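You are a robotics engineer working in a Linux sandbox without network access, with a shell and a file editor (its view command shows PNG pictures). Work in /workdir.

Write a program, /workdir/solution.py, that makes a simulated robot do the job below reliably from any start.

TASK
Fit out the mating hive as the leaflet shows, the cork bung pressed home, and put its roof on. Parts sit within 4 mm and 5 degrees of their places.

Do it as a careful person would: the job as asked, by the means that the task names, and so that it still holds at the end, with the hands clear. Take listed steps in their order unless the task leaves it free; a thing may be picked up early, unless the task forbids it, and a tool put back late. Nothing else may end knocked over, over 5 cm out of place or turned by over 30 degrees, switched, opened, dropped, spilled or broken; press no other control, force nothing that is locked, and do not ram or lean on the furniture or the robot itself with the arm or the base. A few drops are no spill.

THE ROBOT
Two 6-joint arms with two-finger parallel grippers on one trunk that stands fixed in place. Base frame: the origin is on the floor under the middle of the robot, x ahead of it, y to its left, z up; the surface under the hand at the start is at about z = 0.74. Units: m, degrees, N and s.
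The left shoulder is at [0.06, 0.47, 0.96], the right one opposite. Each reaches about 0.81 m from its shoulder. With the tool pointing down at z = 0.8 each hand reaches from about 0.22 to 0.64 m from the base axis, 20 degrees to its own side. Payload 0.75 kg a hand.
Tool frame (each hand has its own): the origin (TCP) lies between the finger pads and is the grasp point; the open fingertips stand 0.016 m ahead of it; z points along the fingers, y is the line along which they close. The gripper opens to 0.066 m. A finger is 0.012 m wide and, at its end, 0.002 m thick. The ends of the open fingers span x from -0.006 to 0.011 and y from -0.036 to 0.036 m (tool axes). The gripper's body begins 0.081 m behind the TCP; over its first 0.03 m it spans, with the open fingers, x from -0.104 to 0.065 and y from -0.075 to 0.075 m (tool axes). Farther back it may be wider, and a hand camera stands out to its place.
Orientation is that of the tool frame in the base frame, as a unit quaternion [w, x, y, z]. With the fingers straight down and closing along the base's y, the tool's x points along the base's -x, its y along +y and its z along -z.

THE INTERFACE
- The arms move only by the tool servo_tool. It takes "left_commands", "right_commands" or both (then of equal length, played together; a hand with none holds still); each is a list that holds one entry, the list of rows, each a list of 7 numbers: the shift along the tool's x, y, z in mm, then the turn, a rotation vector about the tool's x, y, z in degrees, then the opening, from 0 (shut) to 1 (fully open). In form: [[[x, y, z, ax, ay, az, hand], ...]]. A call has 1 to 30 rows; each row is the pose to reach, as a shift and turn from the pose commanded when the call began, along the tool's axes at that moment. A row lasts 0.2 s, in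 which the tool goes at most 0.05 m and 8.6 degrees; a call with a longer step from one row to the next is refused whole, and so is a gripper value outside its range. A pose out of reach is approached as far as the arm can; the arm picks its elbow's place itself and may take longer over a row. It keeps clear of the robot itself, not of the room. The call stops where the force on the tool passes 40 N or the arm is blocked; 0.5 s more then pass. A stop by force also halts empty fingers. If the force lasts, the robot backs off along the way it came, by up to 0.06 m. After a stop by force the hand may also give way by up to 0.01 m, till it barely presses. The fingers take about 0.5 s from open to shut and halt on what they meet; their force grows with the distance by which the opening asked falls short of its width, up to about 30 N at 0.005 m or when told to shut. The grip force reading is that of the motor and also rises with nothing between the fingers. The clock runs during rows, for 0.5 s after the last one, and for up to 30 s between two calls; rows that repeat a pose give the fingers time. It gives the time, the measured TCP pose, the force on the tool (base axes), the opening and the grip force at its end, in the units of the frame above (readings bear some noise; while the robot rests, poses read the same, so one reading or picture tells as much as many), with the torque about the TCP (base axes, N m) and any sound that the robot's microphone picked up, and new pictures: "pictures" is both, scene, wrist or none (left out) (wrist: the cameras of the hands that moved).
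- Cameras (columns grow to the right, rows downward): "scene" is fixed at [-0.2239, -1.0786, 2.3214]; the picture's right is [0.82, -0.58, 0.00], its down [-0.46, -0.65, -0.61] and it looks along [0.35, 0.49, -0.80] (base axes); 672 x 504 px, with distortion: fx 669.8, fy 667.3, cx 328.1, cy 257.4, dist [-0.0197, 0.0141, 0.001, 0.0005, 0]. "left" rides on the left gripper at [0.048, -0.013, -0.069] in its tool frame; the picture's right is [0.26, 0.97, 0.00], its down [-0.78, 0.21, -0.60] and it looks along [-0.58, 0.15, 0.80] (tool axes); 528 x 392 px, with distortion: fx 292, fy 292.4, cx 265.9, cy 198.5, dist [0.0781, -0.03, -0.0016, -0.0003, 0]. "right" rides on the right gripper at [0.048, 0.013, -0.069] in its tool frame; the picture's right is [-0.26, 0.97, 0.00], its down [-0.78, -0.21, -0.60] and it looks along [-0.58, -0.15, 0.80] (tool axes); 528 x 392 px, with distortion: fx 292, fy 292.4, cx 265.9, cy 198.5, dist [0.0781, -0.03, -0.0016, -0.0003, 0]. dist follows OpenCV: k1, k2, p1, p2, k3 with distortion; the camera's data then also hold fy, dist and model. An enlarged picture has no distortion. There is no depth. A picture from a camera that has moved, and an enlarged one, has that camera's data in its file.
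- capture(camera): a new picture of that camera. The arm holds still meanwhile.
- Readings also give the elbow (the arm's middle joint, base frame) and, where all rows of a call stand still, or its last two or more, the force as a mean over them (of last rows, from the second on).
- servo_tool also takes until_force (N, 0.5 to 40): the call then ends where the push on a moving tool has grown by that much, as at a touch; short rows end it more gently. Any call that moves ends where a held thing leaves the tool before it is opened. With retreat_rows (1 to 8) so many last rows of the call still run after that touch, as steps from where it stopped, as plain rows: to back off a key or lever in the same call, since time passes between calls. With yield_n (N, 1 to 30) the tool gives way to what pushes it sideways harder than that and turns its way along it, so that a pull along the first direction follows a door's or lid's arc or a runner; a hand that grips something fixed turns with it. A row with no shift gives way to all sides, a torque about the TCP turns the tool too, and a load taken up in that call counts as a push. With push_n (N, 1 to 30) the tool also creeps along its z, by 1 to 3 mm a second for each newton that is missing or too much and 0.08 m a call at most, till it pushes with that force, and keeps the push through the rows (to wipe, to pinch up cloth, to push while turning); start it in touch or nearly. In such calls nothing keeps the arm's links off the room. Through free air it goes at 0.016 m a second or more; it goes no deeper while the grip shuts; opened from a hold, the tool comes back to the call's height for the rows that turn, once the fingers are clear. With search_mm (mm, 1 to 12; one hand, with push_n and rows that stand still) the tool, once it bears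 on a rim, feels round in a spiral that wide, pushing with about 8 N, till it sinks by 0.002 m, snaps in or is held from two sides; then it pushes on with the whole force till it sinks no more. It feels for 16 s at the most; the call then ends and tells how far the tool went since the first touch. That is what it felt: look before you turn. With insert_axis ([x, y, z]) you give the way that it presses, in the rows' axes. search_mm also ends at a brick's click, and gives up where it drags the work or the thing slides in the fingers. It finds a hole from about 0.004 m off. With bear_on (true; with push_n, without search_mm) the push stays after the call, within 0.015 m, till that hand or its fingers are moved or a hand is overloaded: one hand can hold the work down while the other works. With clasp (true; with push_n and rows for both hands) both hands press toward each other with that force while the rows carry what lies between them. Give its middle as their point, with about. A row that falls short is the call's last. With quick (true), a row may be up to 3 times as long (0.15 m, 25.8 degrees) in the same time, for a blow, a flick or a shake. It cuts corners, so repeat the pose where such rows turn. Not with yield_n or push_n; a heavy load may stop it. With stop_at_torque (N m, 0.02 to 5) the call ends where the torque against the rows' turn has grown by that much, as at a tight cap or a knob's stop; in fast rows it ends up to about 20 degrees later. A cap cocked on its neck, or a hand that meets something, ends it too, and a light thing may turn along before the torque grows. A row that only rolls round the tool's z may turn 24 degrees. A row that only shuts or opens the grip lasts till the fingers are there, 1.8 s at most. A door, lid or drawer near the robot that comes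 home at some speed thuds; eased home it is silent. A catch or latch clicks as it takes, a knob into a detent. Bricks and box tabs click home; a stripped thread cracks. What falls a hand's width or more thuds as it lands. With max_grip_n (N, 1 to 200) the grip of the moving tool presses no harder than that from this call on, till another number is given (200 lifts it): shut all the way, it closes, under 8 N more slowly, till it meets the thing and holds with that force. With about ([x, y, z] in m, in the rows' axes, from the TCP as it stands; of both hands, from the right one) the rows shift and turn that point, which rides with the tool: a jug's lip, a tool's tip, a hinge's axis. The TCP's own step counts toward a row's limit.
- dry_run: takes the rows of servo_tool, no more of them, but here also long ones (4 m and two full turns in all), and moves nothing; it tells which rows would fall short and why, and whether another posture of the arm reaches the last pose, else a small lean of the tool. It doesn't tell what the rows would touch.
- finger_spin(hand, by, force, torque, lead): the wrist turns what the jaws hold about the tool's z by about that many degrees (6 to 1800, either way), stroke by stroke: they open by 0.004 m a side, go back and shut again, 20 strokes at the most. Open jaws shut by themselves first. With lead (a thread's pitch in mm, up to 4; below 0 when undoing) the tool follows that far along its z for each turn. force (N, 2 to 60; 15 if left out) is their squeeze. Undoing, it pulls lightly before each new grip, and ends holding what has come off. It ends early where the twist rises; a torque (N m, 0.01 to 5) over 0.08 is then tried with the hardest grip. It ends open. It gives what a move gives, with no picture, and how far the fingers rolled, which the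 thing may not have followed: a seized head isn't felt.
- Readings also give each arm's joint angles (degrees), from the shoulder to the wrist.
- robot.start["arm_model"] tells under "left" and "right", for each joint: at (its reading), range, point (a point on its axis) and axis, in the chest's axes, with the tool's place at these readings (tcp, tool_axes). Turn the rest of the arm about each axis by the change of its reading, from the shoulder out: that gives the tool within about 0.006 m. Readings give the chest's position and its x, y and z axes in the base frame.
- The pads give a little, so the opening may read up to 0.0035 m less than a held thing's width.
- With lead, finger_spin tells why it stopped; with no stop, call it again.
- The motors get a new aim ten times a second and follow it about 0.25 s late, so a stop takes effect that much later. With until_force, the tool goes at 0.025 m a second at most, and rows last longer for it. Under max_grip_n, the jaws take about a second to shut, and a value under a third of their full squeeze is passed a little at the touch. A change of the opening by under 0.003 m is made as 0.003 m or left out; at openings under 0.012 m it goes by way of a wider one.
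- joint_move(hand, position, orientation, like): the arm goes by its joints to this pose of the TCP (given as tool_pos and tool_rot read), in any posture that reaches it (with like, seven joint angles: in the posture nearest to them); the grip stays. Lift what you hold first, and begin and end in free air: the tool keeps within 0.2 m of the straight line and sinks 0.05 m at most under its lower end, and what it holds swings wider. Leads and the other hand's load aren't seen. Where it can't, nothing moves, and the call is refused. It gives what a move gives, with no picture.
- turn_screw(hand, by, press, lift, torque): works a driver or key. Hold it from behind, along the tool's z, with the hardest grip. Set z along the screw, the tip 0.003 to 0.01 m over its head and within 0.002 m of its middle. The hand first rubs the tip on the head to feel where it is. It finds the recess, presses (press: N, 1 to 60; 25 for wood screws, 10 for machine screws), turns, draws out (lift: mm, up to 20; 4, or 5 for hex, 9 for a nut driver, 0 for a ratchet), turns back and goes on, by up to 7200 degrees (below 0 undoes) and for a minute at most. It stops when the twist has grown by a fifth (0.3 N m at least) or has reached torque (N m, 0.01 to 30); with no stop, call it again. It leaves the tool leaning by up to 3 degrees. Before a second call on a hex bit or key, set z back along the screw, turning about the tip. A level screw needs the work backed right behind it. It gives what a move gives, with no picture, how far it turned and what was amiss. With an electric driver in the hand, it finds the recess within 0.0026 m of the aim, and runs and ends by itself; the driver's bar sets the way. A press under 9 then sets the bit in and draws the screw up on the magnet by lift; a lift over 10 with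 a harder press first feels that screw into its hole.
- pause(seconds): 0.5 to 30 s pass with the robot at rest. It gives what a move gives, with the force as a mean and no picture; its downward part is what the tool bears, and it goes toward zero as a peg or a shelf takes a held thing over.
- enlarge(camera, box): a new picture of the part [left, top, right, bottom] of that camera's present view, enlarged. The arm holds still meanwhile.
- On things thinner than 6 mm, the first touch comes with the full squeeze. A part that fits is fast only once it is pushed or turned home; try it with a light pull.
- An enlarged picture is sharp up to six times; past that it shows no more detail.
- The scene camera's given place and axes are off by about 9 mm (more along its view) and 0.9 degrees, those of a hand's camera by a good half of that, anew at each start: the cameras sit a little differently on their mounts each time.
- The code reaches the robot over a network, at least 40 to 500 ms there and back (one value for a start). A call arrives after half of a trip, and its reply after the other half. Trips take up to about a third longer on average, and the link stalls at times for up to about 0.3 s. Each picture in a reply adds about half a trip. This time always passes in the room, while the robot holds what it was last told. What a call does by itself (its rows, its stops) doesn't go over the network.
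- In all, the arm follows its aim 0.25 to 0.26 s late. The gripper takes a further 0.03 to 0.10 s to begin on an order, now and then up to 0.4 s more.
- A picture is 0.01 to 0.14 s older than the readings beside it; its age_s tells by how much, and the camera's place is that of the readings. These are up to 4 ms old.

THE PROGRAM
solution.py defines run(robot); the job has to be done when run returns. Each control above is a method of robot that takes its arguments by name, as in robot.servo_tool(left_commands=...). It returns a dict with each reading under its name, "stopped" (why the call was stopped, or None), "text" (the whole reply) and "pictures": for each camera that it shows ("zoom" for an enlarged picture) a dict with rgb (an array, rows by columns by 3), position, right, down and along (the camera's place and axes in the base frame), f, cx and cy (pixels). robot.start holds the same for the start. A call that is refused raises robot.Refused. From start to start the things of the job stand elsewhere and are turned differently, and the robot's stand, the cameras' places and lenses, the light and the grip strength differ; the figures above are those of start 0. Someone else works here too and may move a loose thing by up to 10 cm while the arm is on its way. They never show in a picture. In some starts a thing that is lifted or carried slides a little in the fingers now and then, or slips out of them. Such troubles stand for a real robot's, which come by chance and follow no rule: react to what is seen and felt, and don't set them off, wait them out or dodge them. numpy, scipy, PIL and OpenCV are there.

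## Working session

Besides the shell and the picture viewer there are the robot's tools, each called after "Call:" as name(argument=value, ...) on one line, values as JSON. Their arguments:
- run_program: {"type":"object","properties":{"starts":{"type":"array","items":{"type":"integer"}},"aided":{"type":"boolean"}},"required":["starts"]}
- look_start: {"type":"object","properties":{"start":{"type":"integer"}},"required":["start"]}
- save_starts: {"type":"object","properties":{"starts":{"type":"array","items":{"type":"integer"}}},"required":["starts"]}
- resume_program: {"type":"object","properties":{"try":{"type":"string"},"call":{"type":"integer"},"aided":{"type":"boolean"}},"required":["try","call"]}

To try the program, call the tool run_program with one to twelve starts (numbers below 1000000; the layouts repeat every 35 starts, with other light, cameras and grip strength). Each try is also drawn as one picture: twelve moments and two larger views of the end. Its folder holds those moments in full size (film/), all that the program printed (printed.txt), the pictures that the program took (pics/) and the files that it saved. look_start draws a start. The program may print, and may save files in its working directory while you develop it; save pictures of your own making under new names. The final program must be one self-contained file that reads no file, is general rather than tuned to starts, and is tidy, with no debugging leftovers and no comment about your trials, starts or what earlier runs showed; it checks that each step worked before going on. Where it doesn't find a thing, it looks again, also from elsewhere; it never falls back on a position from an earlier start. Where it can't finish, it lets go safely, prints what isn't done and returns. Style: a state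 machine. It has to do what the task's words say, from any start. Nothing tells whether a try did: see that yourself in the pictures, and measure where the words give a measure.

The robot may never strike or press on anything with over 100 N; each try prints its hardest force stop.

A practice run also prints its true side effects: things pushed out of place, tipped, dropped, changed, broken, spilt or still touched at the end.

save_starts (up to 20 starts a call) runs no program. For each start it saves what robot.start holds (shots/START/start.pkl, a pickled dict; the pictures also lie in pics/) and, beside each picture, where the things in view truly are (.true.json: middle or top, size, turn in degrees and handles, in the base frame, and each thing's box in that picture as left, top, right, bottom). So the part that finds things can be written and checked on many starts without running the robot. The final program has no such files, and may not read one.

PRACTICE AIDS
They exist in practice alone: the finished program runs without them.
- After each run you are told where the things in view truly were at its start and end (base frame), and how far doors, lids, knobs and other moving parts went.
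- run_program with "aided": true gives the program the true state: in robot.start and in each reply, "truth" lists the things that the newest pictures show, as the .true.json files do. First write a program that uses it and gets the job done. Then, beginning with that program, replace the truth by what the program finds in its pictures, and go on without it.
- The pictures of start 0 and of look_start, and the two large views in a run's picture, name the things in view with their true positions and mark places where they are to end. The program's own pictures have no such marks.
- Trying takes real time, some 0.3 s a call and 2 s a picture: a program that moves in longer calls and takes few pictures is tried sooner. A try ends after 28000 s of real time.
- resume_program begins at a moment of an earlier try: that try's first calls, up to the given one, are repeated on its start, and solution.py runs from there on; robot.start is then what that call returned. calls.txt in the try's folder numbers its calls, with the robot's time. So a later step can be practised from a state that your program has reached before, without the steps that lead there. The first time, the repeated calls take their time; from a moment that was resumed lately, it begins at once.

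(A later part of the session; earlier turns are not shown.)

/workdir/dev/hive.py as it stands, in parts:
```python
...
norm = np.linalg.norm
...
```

Call:
run_program(starts=[385,387,389,391,394,396,398,400,403,405,409,411])

```text
start 385: the program ran to its end; ended at 1484 s after 739 calls; force stops 0; side effects: none; picture: runs/029_start385/film.png
truly, at the start (base frame, m): hive box middle [0.395, -0.098, 0.805], turned 3.0 degrees; comb frame middle [0.361, 0.202, 0.814], turned -85.0 degrees; comb frame middle [0.365, 0.153, 0.814], turned -85.0 degrees; comb frame middle [0.369, 0.103, 0.814], turned -85.0 degrees; queen excluder middle [0.373, 0.053, 0.809], turned -85.0 degrees; syrup feeder middle [0.306, -0.278, 0.762], turned 10.0 degrees; feeder float middle [0.304, -0.387, 0.758], turned 133.0 degrees; feeder float middle [0.411, -0.244, 0.758], turned -104.0 degrees; entrance slide middle [0.404, -0.647, 0.744], turned -79.0 degrees; crown board middle [0.409, 0.383, 0.752], turned -83.0 degrees; queen cage middle [0.349, -0.43, 0.749], turned 4.0 degrees; hive roof middle [0.566, -0.444, 0.771], turned -70.0 degrees; cork bung middle [0.595, -0.071, 0.751], turned 36.0 degrees; frame stand middle [0.367, 0.128, 0.802], turned -85.0 degrees
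truly, at the end (base frame, m): hive box middle [0.378, -0.172, 0.805], turned 3.0 degrees; entrance slide middle [0.338, -0.243, 0.796], turned 3.0 degrees; crown board middle [0.378, -0.156, 0.877], turned 3.0 degrees; hive roof middle [0.377, -0.157, 0.892], turned -177.0 degrees; slotted block middle [0.367, -0.503, 0.757], turned -88.0 degrees
The hive is fitted out and roofed.

start 387: the program ran to its end; ended at 1592 s after 870 calls; force stops 0; side effects: none; picture: runs/029_start387/film.png
truly, at the start (base frame, m): hive box middle [0.513, -0.159, 0.805], turned -88.0 degrees; comb frame middle [0.417, 0.151, 0.814], turned -85.0 degrees; comb frame middle [0.422, 0.101, 0.814], turned -85.0 degrees; comb frame middle [0.426, 0.051, 0.814], turned -85.0 degrees; queen excluder middle [0.431, 0.001, 0.809], turned -85.0 degrees; syrup feeder middle [0.34, -0.335, 0.762], turned 152.0 degrees; feeder float middle [0.441, -0.364, 0.758], turned -83.0 degrees; feeder float middle [0.428, -0.445, 0.758], turned 58.0 degrees; entrance slide middle [0.643, -0.324, 0.744], turned 31.0 degrees; crown board middle [0.441, 0.307, 0.752], turned -159.0 degrees; queen cage middle [0.384, -0.237, 0.773], turned -39.0 degrees; hive roof middle [0.614, -0.547, 0.771], turned 81.0 degrees; cork bung middle [0.36, -0.108, 0.751], turned -40.0 degrees; frame stand middle [0.424, 0.076, 0.802], turned -85.0 degrees; slotted block middle [0.405, -0.555, 0.757], turned -90.0 degrees
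truly, at the end (base frame, m): hive box middle [0.513, -0.155, 0.805], turned -88.0 degrees; comb frame middle [0.526, -0.077, 0.814], turned -88.0 degrees; comb frame middle [0.526, -0.11, 0.814], turned -88.0 degrees; comb frame middle [0.528, -0.144, 0.814], turned -88.0 degrees; queen excluder middle [0.529, -0.178, 0.809], turned -88.0 degrees; syrup feeder middle [0.531, -0.223, 0.84], turned -88.0 degrees; feeder float middle [0.504, -0.224, 0.84], turned -97.0 degrees; feeder float middle [0.559, -0.222, 0.84], turned 134.0 degrees; entrance slide middle [0.443, -0.112, 0.796], turned -88.0 degrees; crown board middle [0.529, -0.154, 0.877], turned -88.0 degrees; queen cage middle [0.527, -0.092, 0.854], turned 39.0 degrees; hive roof middle [0.529, -0.154, 0.892], turned 92.0 degrees; slotted block middle [0.405, -0.554, 0.757], turned -90.0 degrees
The hive is fitted out and roofed.

start 389: the program ran to its end; ended at 2028 s after 872 calls; force stops 0; side effects: none; picture: runs/029_start389/film.png
truly, at the start (base frame, m): hive box middle [0.417, -0.096, 0.805], turned 0.0 degrees; comb frame middle [0.426, 0.235, 0.814], turned -74.0 degrees; comb frame middle [0.44, 0.187, 0.814], turned -74.0 degrees; comb frame middle [0.454, 0.139, 0.814], turned -74.0 degrees; queen excluder middle [0.469, 0.091, 0.809], turned -74.0 degrees; syrup feeder middle [0.585, -0.039, 0.762], turned -179.0 degrees; feeder float middle [0.393, -0.243, 0.758], turned 89.0 degrees; feeder float middle [0.471, -0.281, 0.758], turned 8.0 degrees; entrance slide middle [0.323, -0.349, 0.744], turned -118.0 degrees; crown board middle [0.493, 0.463, 0.752], turned 95.0 degrees; queen cage middle [0.331, -0.232, 0.773], turned -42.0 degrees; hive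 roof middle [0.627, -0.406, 0.771], turned 81.0 degrees; cork bung middle [0.68, -0.169, 0.751], turned 99.0 degrees; slotted block middle [0.405, -0.455, 0.757], turned -90.0 degrees; frame stand middle [0.447, 0.163, 0.802], turned -74.0 degrees
truly, at the end (base frame, m): hive box middle [0.42, -0.252, 0.805], turned 0.0 degrees; comb frame middle [0.341, -0.237, 0.814], turned 0.0 degrees; comb frame middle [0.376, -0.237, 0.814], turned 180.0 degrees; comb frame middle [0.409, -0.236, 0.814], turned -180.0 degrees; queen excluder middle [0.443, -0.239, 0.809], turned 0.0 degrees; syrup feeder middle [0.489, -0.238, 0.84], turned 179.0 degrees; feeder float middle [0.489, -0.213, 0.84], turned 142.0 degrees; entrance slide middle [0.375, -0.321, 0.796], turned 0.0 degrees; crown board middle [0.421, -0.237, 0.877], turned -1.0 degrees; hive roof middle [0.42, -0.238, 0.892], turned -1.0 degrees; cork bung middle [0.488, -0.238, 0.876], turned -157.0 degrees; slotted block middle [0.405, -0.455, 0.757], turned -90.0 degrees
The hive is fitted out and roofed.

start 391: the program ran to its end; ended at 1599 s after 775 calls; force stops 0; side effects: none; picture: runs/029_start391/film.png
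truly, at the start (base frame, m): hive box middle [0.445, -0.17, 0.805], turned -90.0 degrees; comb frame middle [0.458, 0.156, 0.814], turned -80.0 degrees; comb frame middle [0.467, 0.107, 0.814], turned -80.0 degrees; comb frame middle [0.476, 0.058, 0.814], turned -80.0 degrees; queen excluder middle [0.485, 0.009, 0.809], turned -80.0 degrees; syrup feeder middle [0.431, -0.706, 0.762], turned -64.0 degrees; feeder float middle [0.296, -0.13, 0.758], turned 39.0 degrees; feeder float middle [0.637, -0.18, 0.758], turned -134.0 degrees; entrance slide middle [0.36, -0.385, 0.744], turned 142.0 degrees; crown board middle [0.56, 0.37, 0.752], turned -116.0 degrees; queen cage middle [0.288, -0.242, 0.773], turned 104.0 degrees; hive roof middle [0.573, -0.47, 0.771], turned 78.0 degrees; cork bung middle [0.28, -0.325, 0.751], turned -49.0 degrees; frame stand middle [0.471, 0.083, 0.802], turned -80.0 degrees
truly, at the end (base frame, m): hive box middle [0.445, -0.167, 0.805], turned -91.0 degrees; entrance slide middle [0.376, -0.12, 0.796], turned -91.0 degrees; crown board middle [0.459, -0.167, 0.877], turned -91.0 degrees; hive roof middle [0.46, -0.166, 0.892], turned -91.0 degrees; slotted block middle [0.355, -0.555, 0.757], turned -90.0 degrees
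The hive is fitted out and roofed.

start 394: the program ran to its end; ended at 1577 s after 844 calls; force stops 0; side effects: none; picture: runs/029_start394/film.png
truly, at the start (base frame, m): hive box middle [0.591, -0.192, 0.805], turned 179.0 degrees; comb frame middle [0.421, 0.159, 0.814], turned -59.0 degrees; comb frame middle [0.447, 0.116, 0.814], turned -59.0 degrees; comb frame middle [0.473, 0.073, 0.814], turned -59.0 degrees; queen excluder middle [0.499, 0.03, 0.809], turned -59.0 degrees; syrup feeder middle [0.379, -0.411, 0.762], turned -89.0 degrees; feeder float middle [0.414, -0.178, 0.758], turned -145.0 degrees; feeder float middle [0.434, -0.276, 0.758], turned 69.0 degrees; entrance slide middle [0.319, -0.54, 0.744], turned 177.0 degrees; crown board middle [0.513, 0.371, 0.752], turned -16.0 degrees; queen cage middle [0.407, -0.66, 0.773], turned -89.0 degrees; hive roof middle [0.62, -0.49, 0.771], turned -147.0 degrees; cork bung middle [0.543, -0.317, 0.751], turned 37.0 degrees; frame stand middle [0.46, 0.094, 0.802], turned -59.0 degrees
truly, at the end (base frame, m): hive box middle [0.407, -0.263, 0.805], turned 178.0 degrees; entrance slide middle [0.455, -0.196, 0.796], turned 178.0 degrees; crown board middle [0.406, -0.279, 0.877], turned 178.0 degrees; hive roof middle [0.407, -0.279, 0.892], turned -2.0 degrees; slotted block middle [0.404, -0.555, 0.757], turned -90.0 degrees
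The hive is fitted out and roofed.

start 396: the program ran to its end; ended at 1912 s after 941 calls; force stops 0; side effects: none; picture: runs/029_start396/film.png
truly, at the start (base frame, m): hive box middle [0.638, -0.115, 0.805], turned 11.0 degrees; comb frame middle [0.472, 0.229, 0.814], turned -96.0 degrees; comb frame middle [0.467, 0.179, 0.814], turned -96.0 degrees; comb frame middle [0.461, 0.129, 0.814], turned -96.0 degrees; queen excluder middle [0.456, 0.079, 0.809], turned -96.0 degrees; syrup feeder middle [0.389, -0.156, 0.762], turned 4.0 degrees; feeder float middle [0.381, -0.373, 0.758], turned 85.0 degrees; feeder float middle [0.449, -0.283, 0.758], turned -76.0 degrees; entrance slide middle [0.333, -0.293, 0.744], turned -74.0 degrees; crown board middle [0.543, 0.383, 0.752], turned 26.0 degrees; queen cage middle [0.452, -0.108, 0.773], turned -119.0 degrees; hive roof middle [0.633, -0.399, 0.771], turned 70.0 degrees; cork bung middle [0.419, -0.042, 0.751], turned 143.0 degrees; frame stand middle [0.464, 0.154, 0.802], turned -96.0 degrees; slotted block middle [0.405, -0.455, 0.757], turned -90.0 degrees
truly, at the end (base frame, m): hive box middle [0.406, -0.071, 0.805], turned 10.0 degrees; comb frame middle [0.327, -0.072, 0.814], turned -169.0 degrees; syrup feeder middle [0.471, -0.044, 0.84], turned -170.0 degrees; feeder float middle [0.476, -0.071, 0.84], turned -90.0 degrees; entrance slide middle [0.376, -0.147, 0.796], turned 10.0 degrees; crown board middle [0.405, -0.057, 0.877], turned 10.0 degrees; hive roof middle [0.404, -0.058, 0.892], turned 10.0 degrees; slotted block middle [0.403, -0.455, 0.757], turned -90.0 degrees
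The hive is fitted out and roofed.

start 398: the program ran to its end; ended at 1880 s after 912 calls; force stops 0; side effects: none; picture: runs/029_start398/film.png
truly, at the start (base frame, m): hive box middle [0.561, -0.024, 0.805], turned 101.0 degrees; comb frame middle [0.392, 0.307, 0.814], turned -110.0 degrees; comb frame middle [0.375, 0.26, 0.814], turned -110.0 degrees; comb frame middle [0.358, 0.212, 0.814], turned -110.0 degrees; queen excluder middle [0.342, 0.165, 0.809], turned -110.0 degrees; syrup feeder middle [0.341, -0.234, 0.762], turned -91.0 degrees; feeder float middle [0.327, -0.31, 0.758], turned -77.0 degrees; feeder float middle [0.533, -0.218, 0.758], turned -55.0 degrees; entrance slide middle [0.334, -0.094, 0.744], turned -76.0 degrees; crown board middle [0.509, 0.527, 0.752], turned 47.0 degrees; queen cage middle [0.29, -0.491, 0.773], turned 135.0 degrees; hive roof middle [0.567, -0.385, 0.771], turned -170.0 degrees; cork bung middle [0.324, 0.052, 0.751], turned -1.0 degrees; frame stand middle [0.367, 0.236, 0.802], turned -110.0 degrees
truly, at the end (base frame, m): hive box middle [0.377, -0.132, 0.805], turned 100.0 degrees; comb frame middle [0.376, -0.211, 0.814], turned 100.0 degrees; crown board middle [0.362, -0.135, 0.877], turned 100.0 degrees; queen cage middle [0.373, -0.196, 0.854], turned 175.0 degrees; hive roof middle [0.362, -0.135, 0.892], turned -80.0 degrees; slotted block middle [0.356, -0.405, 0.757], turned -90.0 degrees
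The hive is fitted out and roofed.

start 400: the program ran to its end; ended at 1587 s after 796 calls; force stops 0; side effects: none; picture: runs/029_start400/film.png
truly, at the start (base frame, m): hive box middle [0.546, -0.085, 0.805], turned 81.0 degrees; comb frame middle [0.553, 0.279, 0.814], turned -83.0 degrees; comb frame middle [0.559, 0.23, 0.814], turned -83.0 degrees; comb frame middle [0.565, 0.18, 0.814], turned -83.0 degrees; queen excluder middle [0.571, 0.131, 0.809], turned -83.0 degrees; syrup feeder middle [0.405, -0.26, 0.762], turned -90.0 degrees; feeder float middle [0.332, -0.341, 0.758], turned 33.0 degrees; feeder float middle [0.412, -0.365, 0.758], turned -155.0 degrees; entrance slide middle [0.319, -0.416, 0.744], turned -3.0 degrees; crown board middle [0.472, 0.438, 0.752], turned 9.0 degrees; queen cage middle [0.324, -0.194, 0.773], turned -40.0 degrees; hive roof middle [0.561, -0.349, 0.771], turned -91.0 degrees; cork bung middle [0.383, -0.134, 0.751], turned 153.0 degrees; slotted block middle [0.405, -0.455, 0.757], turned -90.0 degrees; frame stand middle [0.562, 0.205, 0.802], turned -83.0 degrees
truly, at the end (base frame, m): hive box middle [0.398, -0.067, 0.805], turned 79.0 degrees; comb frame middle [0.369, -0.141, 0.814], turned -101.0 degrees; syrup feeder middle [0.397, 0.003, 0.84], turned -101.0 degrees; feeder float middle [0.425, -0.001, 0.84], turned -67.0 degrees; entrance slide middle [0.458, -0.123, 0.796], turned 79.0 degrees; crown board middle [0.383, -0.063, 0.877], turned 79.0 degrees; hive roof middle [0.383, -0.064, 0.892], turned -100.0 degrees; slotted block middle [0.404, -0.455, 0.757], turned -90.0 degrees
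The hive is fitted out and roofed.

start 403: the program ran to its end; ended at 1565 s after 865 calls; force stops 0; side effects: none; picture: runs/029_start403/film.png
truly, at the start (base frame, m): hive box middle [0.528, -0.241, 0.805], turned -166.0 degrees; comb frame middle [0.462, 0.119, 0.814], turned -112.0 degrees; comb frame middle [0.444, 0.072, 0.814], turned -112.0 degrees; comb frame middle [0.425, 0.026, 0.814], turned -112.0 degrees; queen excluder middle [0.406, -0.02, 0.809], turned -112.0 degrees; syrup feeder middle [0.382, -0.4, 0.762], turned -94.0 degrees; feeder float middle [0.316, -0.207, 0.758], turned -162.0 degrees; feeder float middle [0.294, -0.519, 0.758], turned -19.0 degrees; entrance slide middle [0.323, -0.723, 0.744], turned -108.0 degrees; crown board middle [0.417, 0.349, 0.752], turned 16.0 degrees; queen cage middle [0.268, -0.616, 0.773], turned -5.0 degrees; hive roof middle [0.547, -0.588, 0.771], turned -80.0 degrees; cork bung middle [0.364, -0.115, 0.751], turned 167.0 degrees; frame stand middle [0.434, 0.049, 0.802], turned -112.0 degrees
truly, at the end (base frame, m): hive box middle [0.474, -0.363, 0.805], turned -167.0 degrees; entrance slide middle [0.503, -0.285, 0.796], turned -167.0 degrees; crown board middle [0.477, -0.377, 0.877], turned -167.0 degrees; hive roof middle [0.478, -0.377, 0.892], turned -167.0 degrees; slotted block middle [0.353, -0.605, 0.757], turned -90.0 degrees
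The hive is fitted out and roofed.

start 405: the program ran to its end; ended at 1910 s after 928 calls; force stops 0; side effects: none; picture: runs/029_start405/film.png
truly, at the start (base frame, m): hive box middle [0.543, 0.0, 0.805], turned -1.0 degrees; comb frame middle [0.415, 0.293, 0.814], turned -96.0 degrees; comb frame middle [0.41, 0.243, 0.814], turned -96.0 degrees; comb frame middle [0.405, 0.194, 0.814], turned -96.0 degrees; queen excluder middle [0.4, 0.144, 0.809], turned -96.0 degrees; syrup feeder middle [0.439, -0.163, 0.762], turned 58.0 degrees; feeder float middle [0.352, -0.503, 0.758], turned 130.0 degrees; feeder float middle [0.301, -0.203, 0.758], turned 3.0 degrees; entrance slide middle [0.289, -0.328, 0.744], turned 169.0 degrees; crown board middle [0.511, 0.477, 0.752], turned 55.0 degrees; queen cage middle [0.537, -0.22, 0.773], turned -9.0 degrees; hive roof middle [0.563, -0.374, 0.771], turned -8.0 degrees; cork bung middle [0.38, 0.056, 0.751], turned 110.0 degrees; frame stand middle [0.408, 0.219, 0.802], turned -96.0 degrees; slotted block middle [0.361, -0.352, 0.757], turned -96.0 degrees
truly, at the end (base frame, m): hive box middle [0.38, -0.057, 0.805], turned -1.0 degrees; comb frame middle [0.302, -0.04, 0.814], turned 179.0 degrees; syrup feeder middle [0.45, -0.042, 0.84], turned -1.0 degrees; feeder float middle [0.452, -0.014, 0.84], turned 34.0 degrees; crown board middle [0.38, -0.042, 0.877], turned -1.0 degrees; hive roof middle [0.382, -0.041, 0.892], turned 179.0 degrees; slotted block middle [0.389, -0.351, 0.757], turned -96.0 degrees
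The hive is fitted out and roofed.

start 409: the program ran to its end; ended at 1478 s after 785 calls; force stops 0; side effects: none; picture: runs/029_start409/film.png
truly, at the start (base frame, m): hive box middle [0.397, -0.13, 0.805], turned -78.0 degrees; comb frame middle [0.39, 0.232, 0.814], turned -75.0 degrees; comb frame middle [0.403, 0.183, 0.814], turned -75.0 degrees; comb frame middle [0.416, 0.135, 0.814], turned -75.0 degrees; queen excluder middle [0.429, 0.087, 0.809], turned -75.0 degrees; syrup feeder middle [0.355, -0.301, 0.762], turned -89.0 degrees; feeder float middle [0.311, -0.394, 0.758], turned -119.0 degrees; feeder float middle [0.561, -0.152, 0.758], turned 173.0 degrees; entrance slide middle [0.288, -0.606, 0.744], turned 76.0 degrees; crown board middle [0.506, 0.42, 0.752], turned 109.0 degrees; queen cage middle [0.374, -0.602, 0.773], turned -164.0 degrees; hive roof middle [0.56, -0.427, 0.771], turned -115.0 degrees; cork bung middle [0.281, 0.089, 0.751], turned -105.0 degrees; frame stand middle [0.41, 0.159, 0.802], turned -75.0 degrees; slotted block middle [0.355, -0.505, 0.757], turned -90.0 degrees
truly, at the end (base frame, m): hive box middle [0.396, -0.128, 0.805], turned -78.0 degrees; comb frame middle [0.395, -0.049, 0.814], turned 102.0 degrees; syrup feeder middle [0.424, -0.192, 0.84], turned 102.0 degrees; feeder float middle [0.398, -0.198, 0.84], turned 95.0 degrees; entrance slide middle [0.319, -0.098, 0.796], turned -78.0 degrees; crown board middle [0.41, -0.125, 0.877], turned -78.0 degrees; hive roof middle [0.41, -0.126, 0.892], turned 101.0 degrees; slotted block middle [0.355, -0.505, 0.757], turned -90.0 degrees
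The hive is fitted out and roofed.

start 411: the program ran to its end; ended at 2408 s after 1058 calls; force stops 0; side effects: none; picture: runs/029_start411/film.png
truly, at the start (base frame, m): hive box middle [0.651, -0.134, 0.805], turned 89.0 degrees; comb frame middle [0.472, 0.098, 0.814], turned -127.0 degrees; comb frame middle [0.442, 0.058, 0.814], turned -127.0 degrees; comb frame middle [0.412, 0.018, 0.814], turned -127.0 degrees; queen excluder middle [0.382, -0.022, 0.809], turned -127.0 degrees; syrup feeder middle [0.495, -0.24, 0.762], turned 152.0 degrees; feeder float middle [0.309, -0.425, 0.758], turned 14.0 degrees; feeder float middle [0.364, -0.349, 0.758], turned 19.0 degrees; entrance slide middle [0.381, -0.671, 0.744], turned 62.0 degrees; crown board middle [0.511, 0.372, 0.752], turned 90.0 degrees; queen cage middle [0.451, -0.392, 0.773], turned -148.0 degrees; hive roof middle [0.628, -0.496, 0.771], turned 8.0 degrees; cork bung middle [0.387, -0.146, 0.751], turned 69.0 degrees; frame stand middle [0.427, 0.038, 0.802], turned -127.0 degrees
truly, at the end (base frame, m): hive box middle [0.478, -0.242, 0.805], turned 89.0 degrees; comb frame middle [0.461, -0.319, 0.814], turned -91.0 degrees; comb frame middle [0.461, -0.287, 0.814], turned 89.0 degrees; comb frame middle [0.463, -0.252, 0.814], turned 89.0 degrees; queen excluder middle [0.464, -0.219, 0.809], turned 89.0 degrees; syrup feeder middle [0.465, -0.173, 0.84], turned 89.0 degrees; feeder float middle [0.438, -0.172, 0.84], turned 104.0 degrees; feeder float middle [0.493, -0.173, 0.84], turned 168.0 degrees; crown board middle [0.464, -0.241, 0.877], turned 89.0 degrees; hive roof middle [0.463, -0.241, 0.892], turned 89.0 degrees; cork bung middle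 [0.465, -0.173, 0.876], turned -155.0 degrees; slotted block middle [0.404, -0.555, 0.757], turned -90.0 degrees
The hive is fitted out and roofed.
```

```bash
cd /workdir; ls runs/029_start385 runs/029_start385/film; ls runs/029_start385/pics | wc -l; ls runs/029_start385/pics | tail -5; tail -5 runs/029_start385/calls.txt | cut -c1-200; for d in runs/029_*; do echo $d $(grep -ciE "snap" $d/calls.txt) $(grep -ciE "stopped|left the tool" $d/calls.txt); done; ls dev | head -60
```

```text
runs/029_start385:
calls.txt
film
film.png
pics
printed.txt
solution.py

runs/029_start385/film:
00_0s.png
01_57s.png
02_98s.png
03_149s.png
04_233s.png
05_337s.png
06_476s.png
07_666s.png
08_917s.png
09_1079s.png
10_1276s.png
11_1484s.png
402
785_right.png
792_right.json
792_right.png
793_zoom.json
793_zoom.png
735 1472.4 s pause
736 1472.6 s capture
737 1473.5 s enlarge
738 1479.2 s servo_tool
739 1483.6 s servo_tool
runs/029_start385 0 0
runs/029_start387 0 0
runs/029_start389 0 0
runs/029_start391 0 0
runs/029_start394 0 0
runs/029_start396 0 0
runs/029_start398 0 0
runs/029_start400 0 0
runs/029_start403 0 0
runs/029_start405 0 0
runs/029_start409 0 0
runs/029_start411 0 0
aided.py
bench.py
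bench2.py
c1.py
c10.py
c11.py
c12.py
c13.py
c14.py
c2.py
c3.py
c4.py
c5.py
c6.py
c7.py
c8.py
c9.py
drops.py
drops2.py
e1.py
e2.py
e3.py
e4.py
e5.py
ed.py
fake.py
fit008.pkl
geo.py
hive.py
hooks.py
k1.py
k2.py
kin.py
kin2.py
layouts.pkl
layouts_random.pkl
lib0.py
mklay.py
offline.py
offline_solution.py
osum.py
plot.py
randlay.py
replay.py
study1.py
study2.py
study3.py
study4.py
study5.py
study6.py
study7.py
study8.py
t_cal.py
t_cal2.py
t_cal3.py
t_cal4.py
t_doubt.py
t_edge.py
t_fall.py
t_find.py
```

View /workdir/runs/029_start411/film.png

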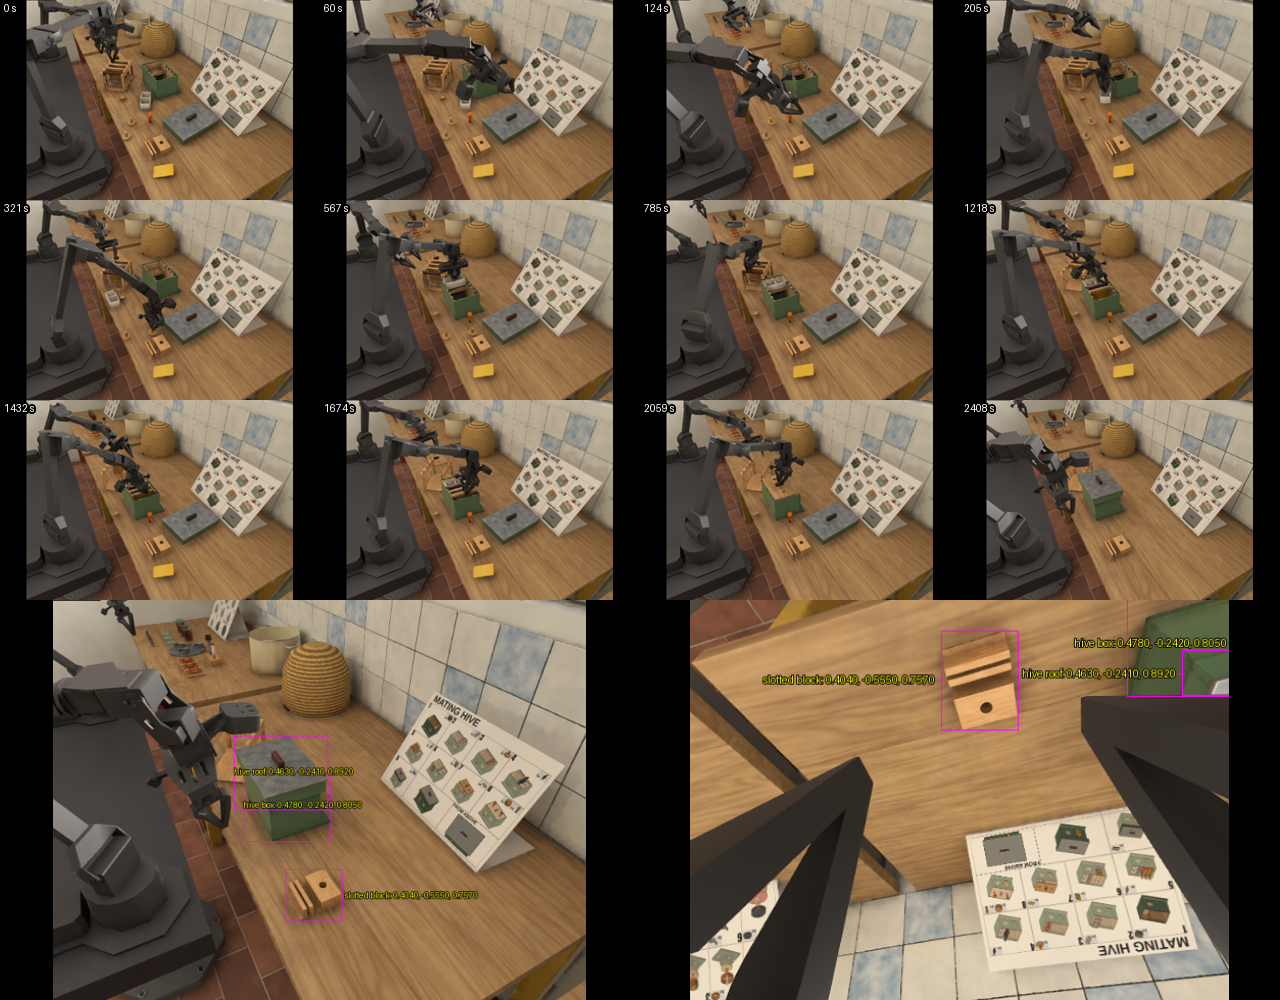

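```bash
cd /workdir; cat > dev/endcheck.py <<'E'
"""endcheck.py FILE : lines 'START: <truly, at the end ...>' -> offsets of the parts in view from their places"""
import re, sys, numpy as np
PLACES = {'syrup feeder': [(67.5,0,840)], 'feeder float': [(67.5,27.6,840),(67.5,-27.6,840)], 'queen excluder': [(23,0,809)], 'comb frame': [(x,0,814) for x in (-11,-45,-79)],
 'entrance slide': [(-45,-83,796)], 'crown board': [(0,0,877)], 'cork bung': [(67.5,0,876.3)], 'queen cage': [(-62,0,854)], 'hive roof': [(0,0,892)]}
for line in open(sys.argv[1]):
    start, rest = line.split(':', 1)
    items = [(n.strip(), 1000*np.array(eval(p)), float(a)) for n, p, a in re.findall(r'([a-z ]+) middle (\[[^]]*\]), turned (-?[\d.]+)', rest)]
    _, b, yaw = items[0]; c, s = np.cos(np.radians(yaw)), np.sin(np.radians(yaw)); R = np.array([[c,-s,0],[s,c,0],[0,0,1]]); o = b*(1,1,0) + R @ (0,15,0)
    out = []
    for n, p, a in items[1:]:
        if n in PLACES:
            d = min((np.linalg.norm((p-o) @ R - w) for w in PLACES[n]))
            t = 0 if n in ('feeder float','cork bung','queen cage') else abs((a-yaw+90) % 180 - 90) if n not in ('entrance slide','crown board') else abs((a-yaw+180) % 360 - 180)
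            out.append('%s %.1f/%.0f' % (n.split()[-1], d, t))
    print(start, ', '.join(out))
E
cat > /tmp/end029.txt <<'E'
385: hive box middle [0.378, -0.172, 0.805], turned 3.0 degrees; entrance slide middle [0.338, -0.243, 0.796], turned 3.0 degrees; crown board middle [0.378, -0.156, 0.877], turned 3.0 degrees; hive roof middle [0.377, -0.157, 0.892], turned -177.0 degrees
387: hive box middle [0.513, -0.155, 0.805], turned -88.0 degrees; comb frame middle [0.526, -0.077, 0.814], turned -88.0 degrees; comb frame middle [0.526, -0.11, 0.814], turned -88.0 degrees; comb frame middle [0.528, -0.144, 0.814], turned -88.0 degrees; queen excluder middle [0.529, -0.178, 0.809], turned -88.0 degrees; syrup feeder middle [0.531, -0.223, 0.84], turned -88.0 degrees; feeder float middle [0.504, -0.224, 0.84], turned -97.0 degrees; feeder float middle [0.559, -0.222, 0.84], turned 134.0 degrees; entrance slide middle [0.443, -0.112, 0.796], turned -88.0 degrees; crown board middle [0.529, -0.154, 0.877], turned -88.0 degrees; queen cage middle [0.527, -0.092, 0.854], turned 39.0 degrees; hive roof middle [0.529, -0.154, 0.892], turned 92.0 degrees
389: hive box middle [0.42, -0.252, 0.805], turned 0.0 degrees; comb frame middle [0.341, -0.237, 0.814], turned 0.0 degrees; comb frame middle [0.376, -0.237, 0.814], turned 180.0 degrees; comb frame middle [0.409, -0.236, 0.814], turned -180.0 degrees; queen excluder middle [0.443, -0.239, 0.809], turned 0.0 degrees; syrup feeder middle [0.489, -0.238, 0.84], turned 179.0 degrees; feeder float middle [0.489, -0.213, 0.84], turned 142.0 degrees; entrance slide middle [0.375, -0.321, 0.796], turned 0.0 degrees; crown board middle [0.421, -0.237, 0.877], turned -1.0 degrees; hive roof middle [0.42, -0.238, 0.892], turned -1.0 degrees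; cork bung middle [0.488, -0.238, 0.876], turned -157.0 degrees
391: hive box middle [0.445, -0.167, 0.805], turned -91.0 degrees; entrance slide middle [0.376, -0.12, 0.796], turned -91.0 degrees; crown board middle [0.459, -0.167, 0.877], turned -91.0 degrees; hive roof middle [0.46, -0.166, 0.892], turned -91.0 degrees
394: hive box middle [0.407, -0.263, 0.805], turned 178.0 degrees; entrance slide middle [0.455, -0.196, 0.796], turned 178.0 degrees; crown board middle [0.406, -0.279, 0.877], turned 178.0 degrees; hive roof middle [0.407, -0.279, 0.892], turned -2.0 degrees
396: hive box middle [0.406, -0.071, 0.805], turned 10.0 degrees; comb frame middle [0.327, -0.072, 0.814], turned -169.0 degrees; syrup feeder middle [0.471, -0.044, 0.84], turned -170.0 degrees; feeder float middle [0.476, -0.071, 0.84], turned -90.0 degrees; entrance slide middle [0.376, -0.147, 0.796], turned 10.0 degrees; crown board middle [0.405, -0.057, 0.877], turned 10.0 degrees; hive roof middle [0.404, -0.058, 0.892], turned 10.0 degrees
398: hive box middle [0.377, -0.132, 0.805], turned 100.0 degrees; comb frame middle [0.376, -0.211, 0.814], turned 100.0 degrees; crown board middle [0.362, -0.135, 0.877], turned 100.0 degrees; queen cage middle [0.373, -0.196, 0.854], turned 175.0 degrees; hive roof middle [0.362, -0.135, 0.892], turned -80.0 degrees
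400: hive box middle [0.398, -0.067, 0.805], turned 79.0 degrees; comb frame middle [0.369, -0.141, 0.814], turned -101.0 degrees; syrup feeder middle [0.397, 0.003, 0.84], turned -101.0 degrees; feeder float middle [0.425, -0.001, 0.84], turned -67.0 degrees; entrance slide middle [0.458, -0.123, 0.796], turned 79.0 degrees; crown board middle [0.383, -0.063, 0.877], turned 79.0 degrees; hive roof middle [0.383, -0.064, 0.892], turned -100.0 degrees
403: hive box middle [0.474, -0.363, 0.805], turned -167.0 degrees; entrance slide middle [0.503, -0.285, 0.796], turned -167.0 degrees; crown board middle [0.477, -0.377, 0.877], turned -167.0 degrees; hive roof middle [0.478, -0.377, 0.892], turned -167.0 degrees
405: hive box middle [0.38, -0.057, 0.805], turned -1.0 degrees; comb frame middle [0.302, -0.04, 0.814], turned 179.0 degrees; syrup feeder middle [0.45, -0.042, 0.84], turned -1.0 degrees; feeder float middle [0.452, -0.014, 0.84], turned 34.0 degrees; crown board middle [0.38, -0.042, 0.877], turned -1.0 degrees; hive roof middle [0.382, -0.041, 0.892], turned 179.0 degrees
409: hive box middle [0.396, -0.128, 0.805], turned -78.0 degrees; comb frame middle [0.395, -0.049, 0.814], turned 102.0 degrees; syrup feeder middle [0.424, -0.192, 0.84], turned 102.0 degrees; feeder float middle [0.398, -0.198, 0.84], turned 95.0 degrees; entrance slide middle [0.319, -0.098, 0.796], turned -78.0 degrees; crown board middle [0.41, -0.125, 0.877], turned -78.0 degrees; hive roof middle [0.41, -0.126, 0.892], turned 101.0 degrees
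411: hive box middle [0.478, -0.242, 0.805], turned 89.0 degrees; comb frame middle [0.461, -0.319, 0.814], turned -91.0 degrees; comb frame middle [0.461, -0.287, 0.814], turned 89.0 degrees; comb frame middle [0.463, -0.252, 0.814], turned 89.0 degrees; queen excluder middle [0.464, -0.219, 0.809], turned 89.0 degrees; syrup feeder middle [0.465, -0.173, 0.84], turned 89.0 degrees; feeder float middle [0.438, -0.172, 0.84], turned 104.0 degrees; feeder float middle [0.493, -0.173, 0.84], turned 168.0 degrees; crown board middle [0.464, -0.241, 0.877], turned 89.0 degrees; hive roof middle [0.463, -0.241, 0.892], turned 89.0 degrees; cork bung middle [0.465, -0.173, 0.876], turned -155.0 degrees
E
python3 dev/endcheck.py /tmp/end029.txt; ls runs/029_start405/pics | grep png | wc -l; ls runs/029_start405/pics | grep png | tail -30 | tr '\n' ' '; cat runs/029_start405/pics/$(ls runs/029_start405/pics | grep json | tail -1); ls runs/029_start411/film; cat mont.py
```

```text
385 slide 1.6/0, board 1.3/0, roof 0.2/0
387 frame 1.7/0, frame 0.7/0, frame 0.6/0, excluder 0.6/0, feeder 1.2/0, float 1.7/0, float 1.5/0, slide 0.6/0, board 1.1/0, cage 1.3/0, roof 1.1/0
389 frame 0.0/0, frame 1.0/0, frame 1.0/0, excluder 2.0/0, feeder 1.8/1, float 3.9/0, slide 1.0/0, board 1.0/1, roof 1.0/1, bung 1.2/0
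391 slide 2.0/0, board 1.0/0, roof 1.3/0
394 slide 0.9/0, board 1.1/0, roof 1.1/0
396 frame 2.5/1, feeder 1.2/0, float 1.5/0, slide 2.8/0, board 1.8/0, roof 1.9/0
398 frame 1.4/0, board 0.5/0, cage 0.3/0, roof 0.5/0
400 frame 1.1/0, feeder 1.2/0, float 2.8/0, slide 2.2/0, board 1.2/0, roof 0.3/1
403 slide 1.7/0, board 0.7/0, roof 0.9/0
405 frame 1.0/0, feeder 2.5/0, float 4.1/0, board 0.3/0, roof 2.0/0
409 frame 1.6/0, feeder 1.3/0, float 1.4/0, slide 1.1/0, board 0.7/0, roof 1.3/1
411 frame 1.8/0, frame 1.2/0, frame 0.8/0, excluder 0.6/0, feeder 1.5/0, float 2.3/0, float 2.1/0, board 1.2/0, roof 0.7/0, bung 1.5/0
241
852_right.png 863_zoom.png 864_right.png 870_right.png 871_zoom.png 875_zoom.png 884_right.png 885_zoom.png 888_zoom.png 891_zoom.png 901_right.png 907_zoom.png 908_right.png 914_zoom.png 915_right.png 923_zoom.png 924_zoom.png 927_right.png 930_right.png 938_right.png 945_zoom.png 946_right.png 955_zoom.png 956_right.png 961_zoom.png 962_right.png 971_zoom.png 972_right.png 979_right.png 980_zoom.png {"position": [0.3841, 0.3049, 1.0568], "right": [0.9982, 0.0526, -0.0277], "down": [0.0382, -0.2105, 0.9768], "along": [0.0455, -0.9762, -0.2121], "f": 513.4, "cx": 265.3, "cy": 322.5, "age_s": 0.114}00_0s.png
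01_60s.png
02_124s.png
03_205s.png
04_321s.png
05_567s.png
06_785s.png
07_1218s.png
08_1432s.png
09_1674s.png
10_2059s.png
11_2408s.png
import sys, cv2, numpy as np
def mont(ims,out,cols=3,labels=None,scale=1.0):
    ims=[cv2.imread(i) if isinstance(i,str) else i for i in ims]
    if scale!=1: ims=[cv2.resize(i,None,fx=scale,fy=scale,interpolation=cv2.INTER_AREA if scale<1 else cv2.INTER_CUBIC) for i in ims]
    w=max(i.shape[1] for i in ims); h=max(i.shape[0] for i in ims); cols=min(cols,len(ims)); rows=(len(ims)+cols-1)//cols
    W=np.zeros((rows*h,cols*w,3),np.uint8)
    for k,i in enumerate(ims):
        y,x=k//cols*h,k%cols*w
        W[y:y+i.shape[0],x:x+i.shape[1]]=i
        cv2.putText(W,str(labels[k] if labels else k),(x+4,y+16),0,0.55,(0,255,255),2)
    cv2.imwrite(out,W)
if __name__=='__main__':
    import os
    mont(sys.argv[4:],sys.argv[1],int(sys.argv[2]),[os.path.basename(f)[:-4] for f in sys.argv[4:]],float(sys.argv[3]))
```

```bash
cd /workdir; ls; cmp solution.py /tmp/solution_029.py && echo same; wc -l src/*.py solution.py
```

```text
build.py
dev
lg.sh
ll.sh
mont.py
off.sh
pics
pics.py
runs
shots
show2.py
show_truth.py
showtag.py
sm.py
solution.py
src
start0
same
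   220 src/a_geometry.py
   130 src/b_parts.py
   221 src/c_vision.py
   148 src/d_belief.py
   328 src/e_arm.py
   292 src/f_cell.py
   270 src/g_plan.py
   210 src/h_find.py
   396 src/j_job.py
  2215 solution.py
  4430 total
```

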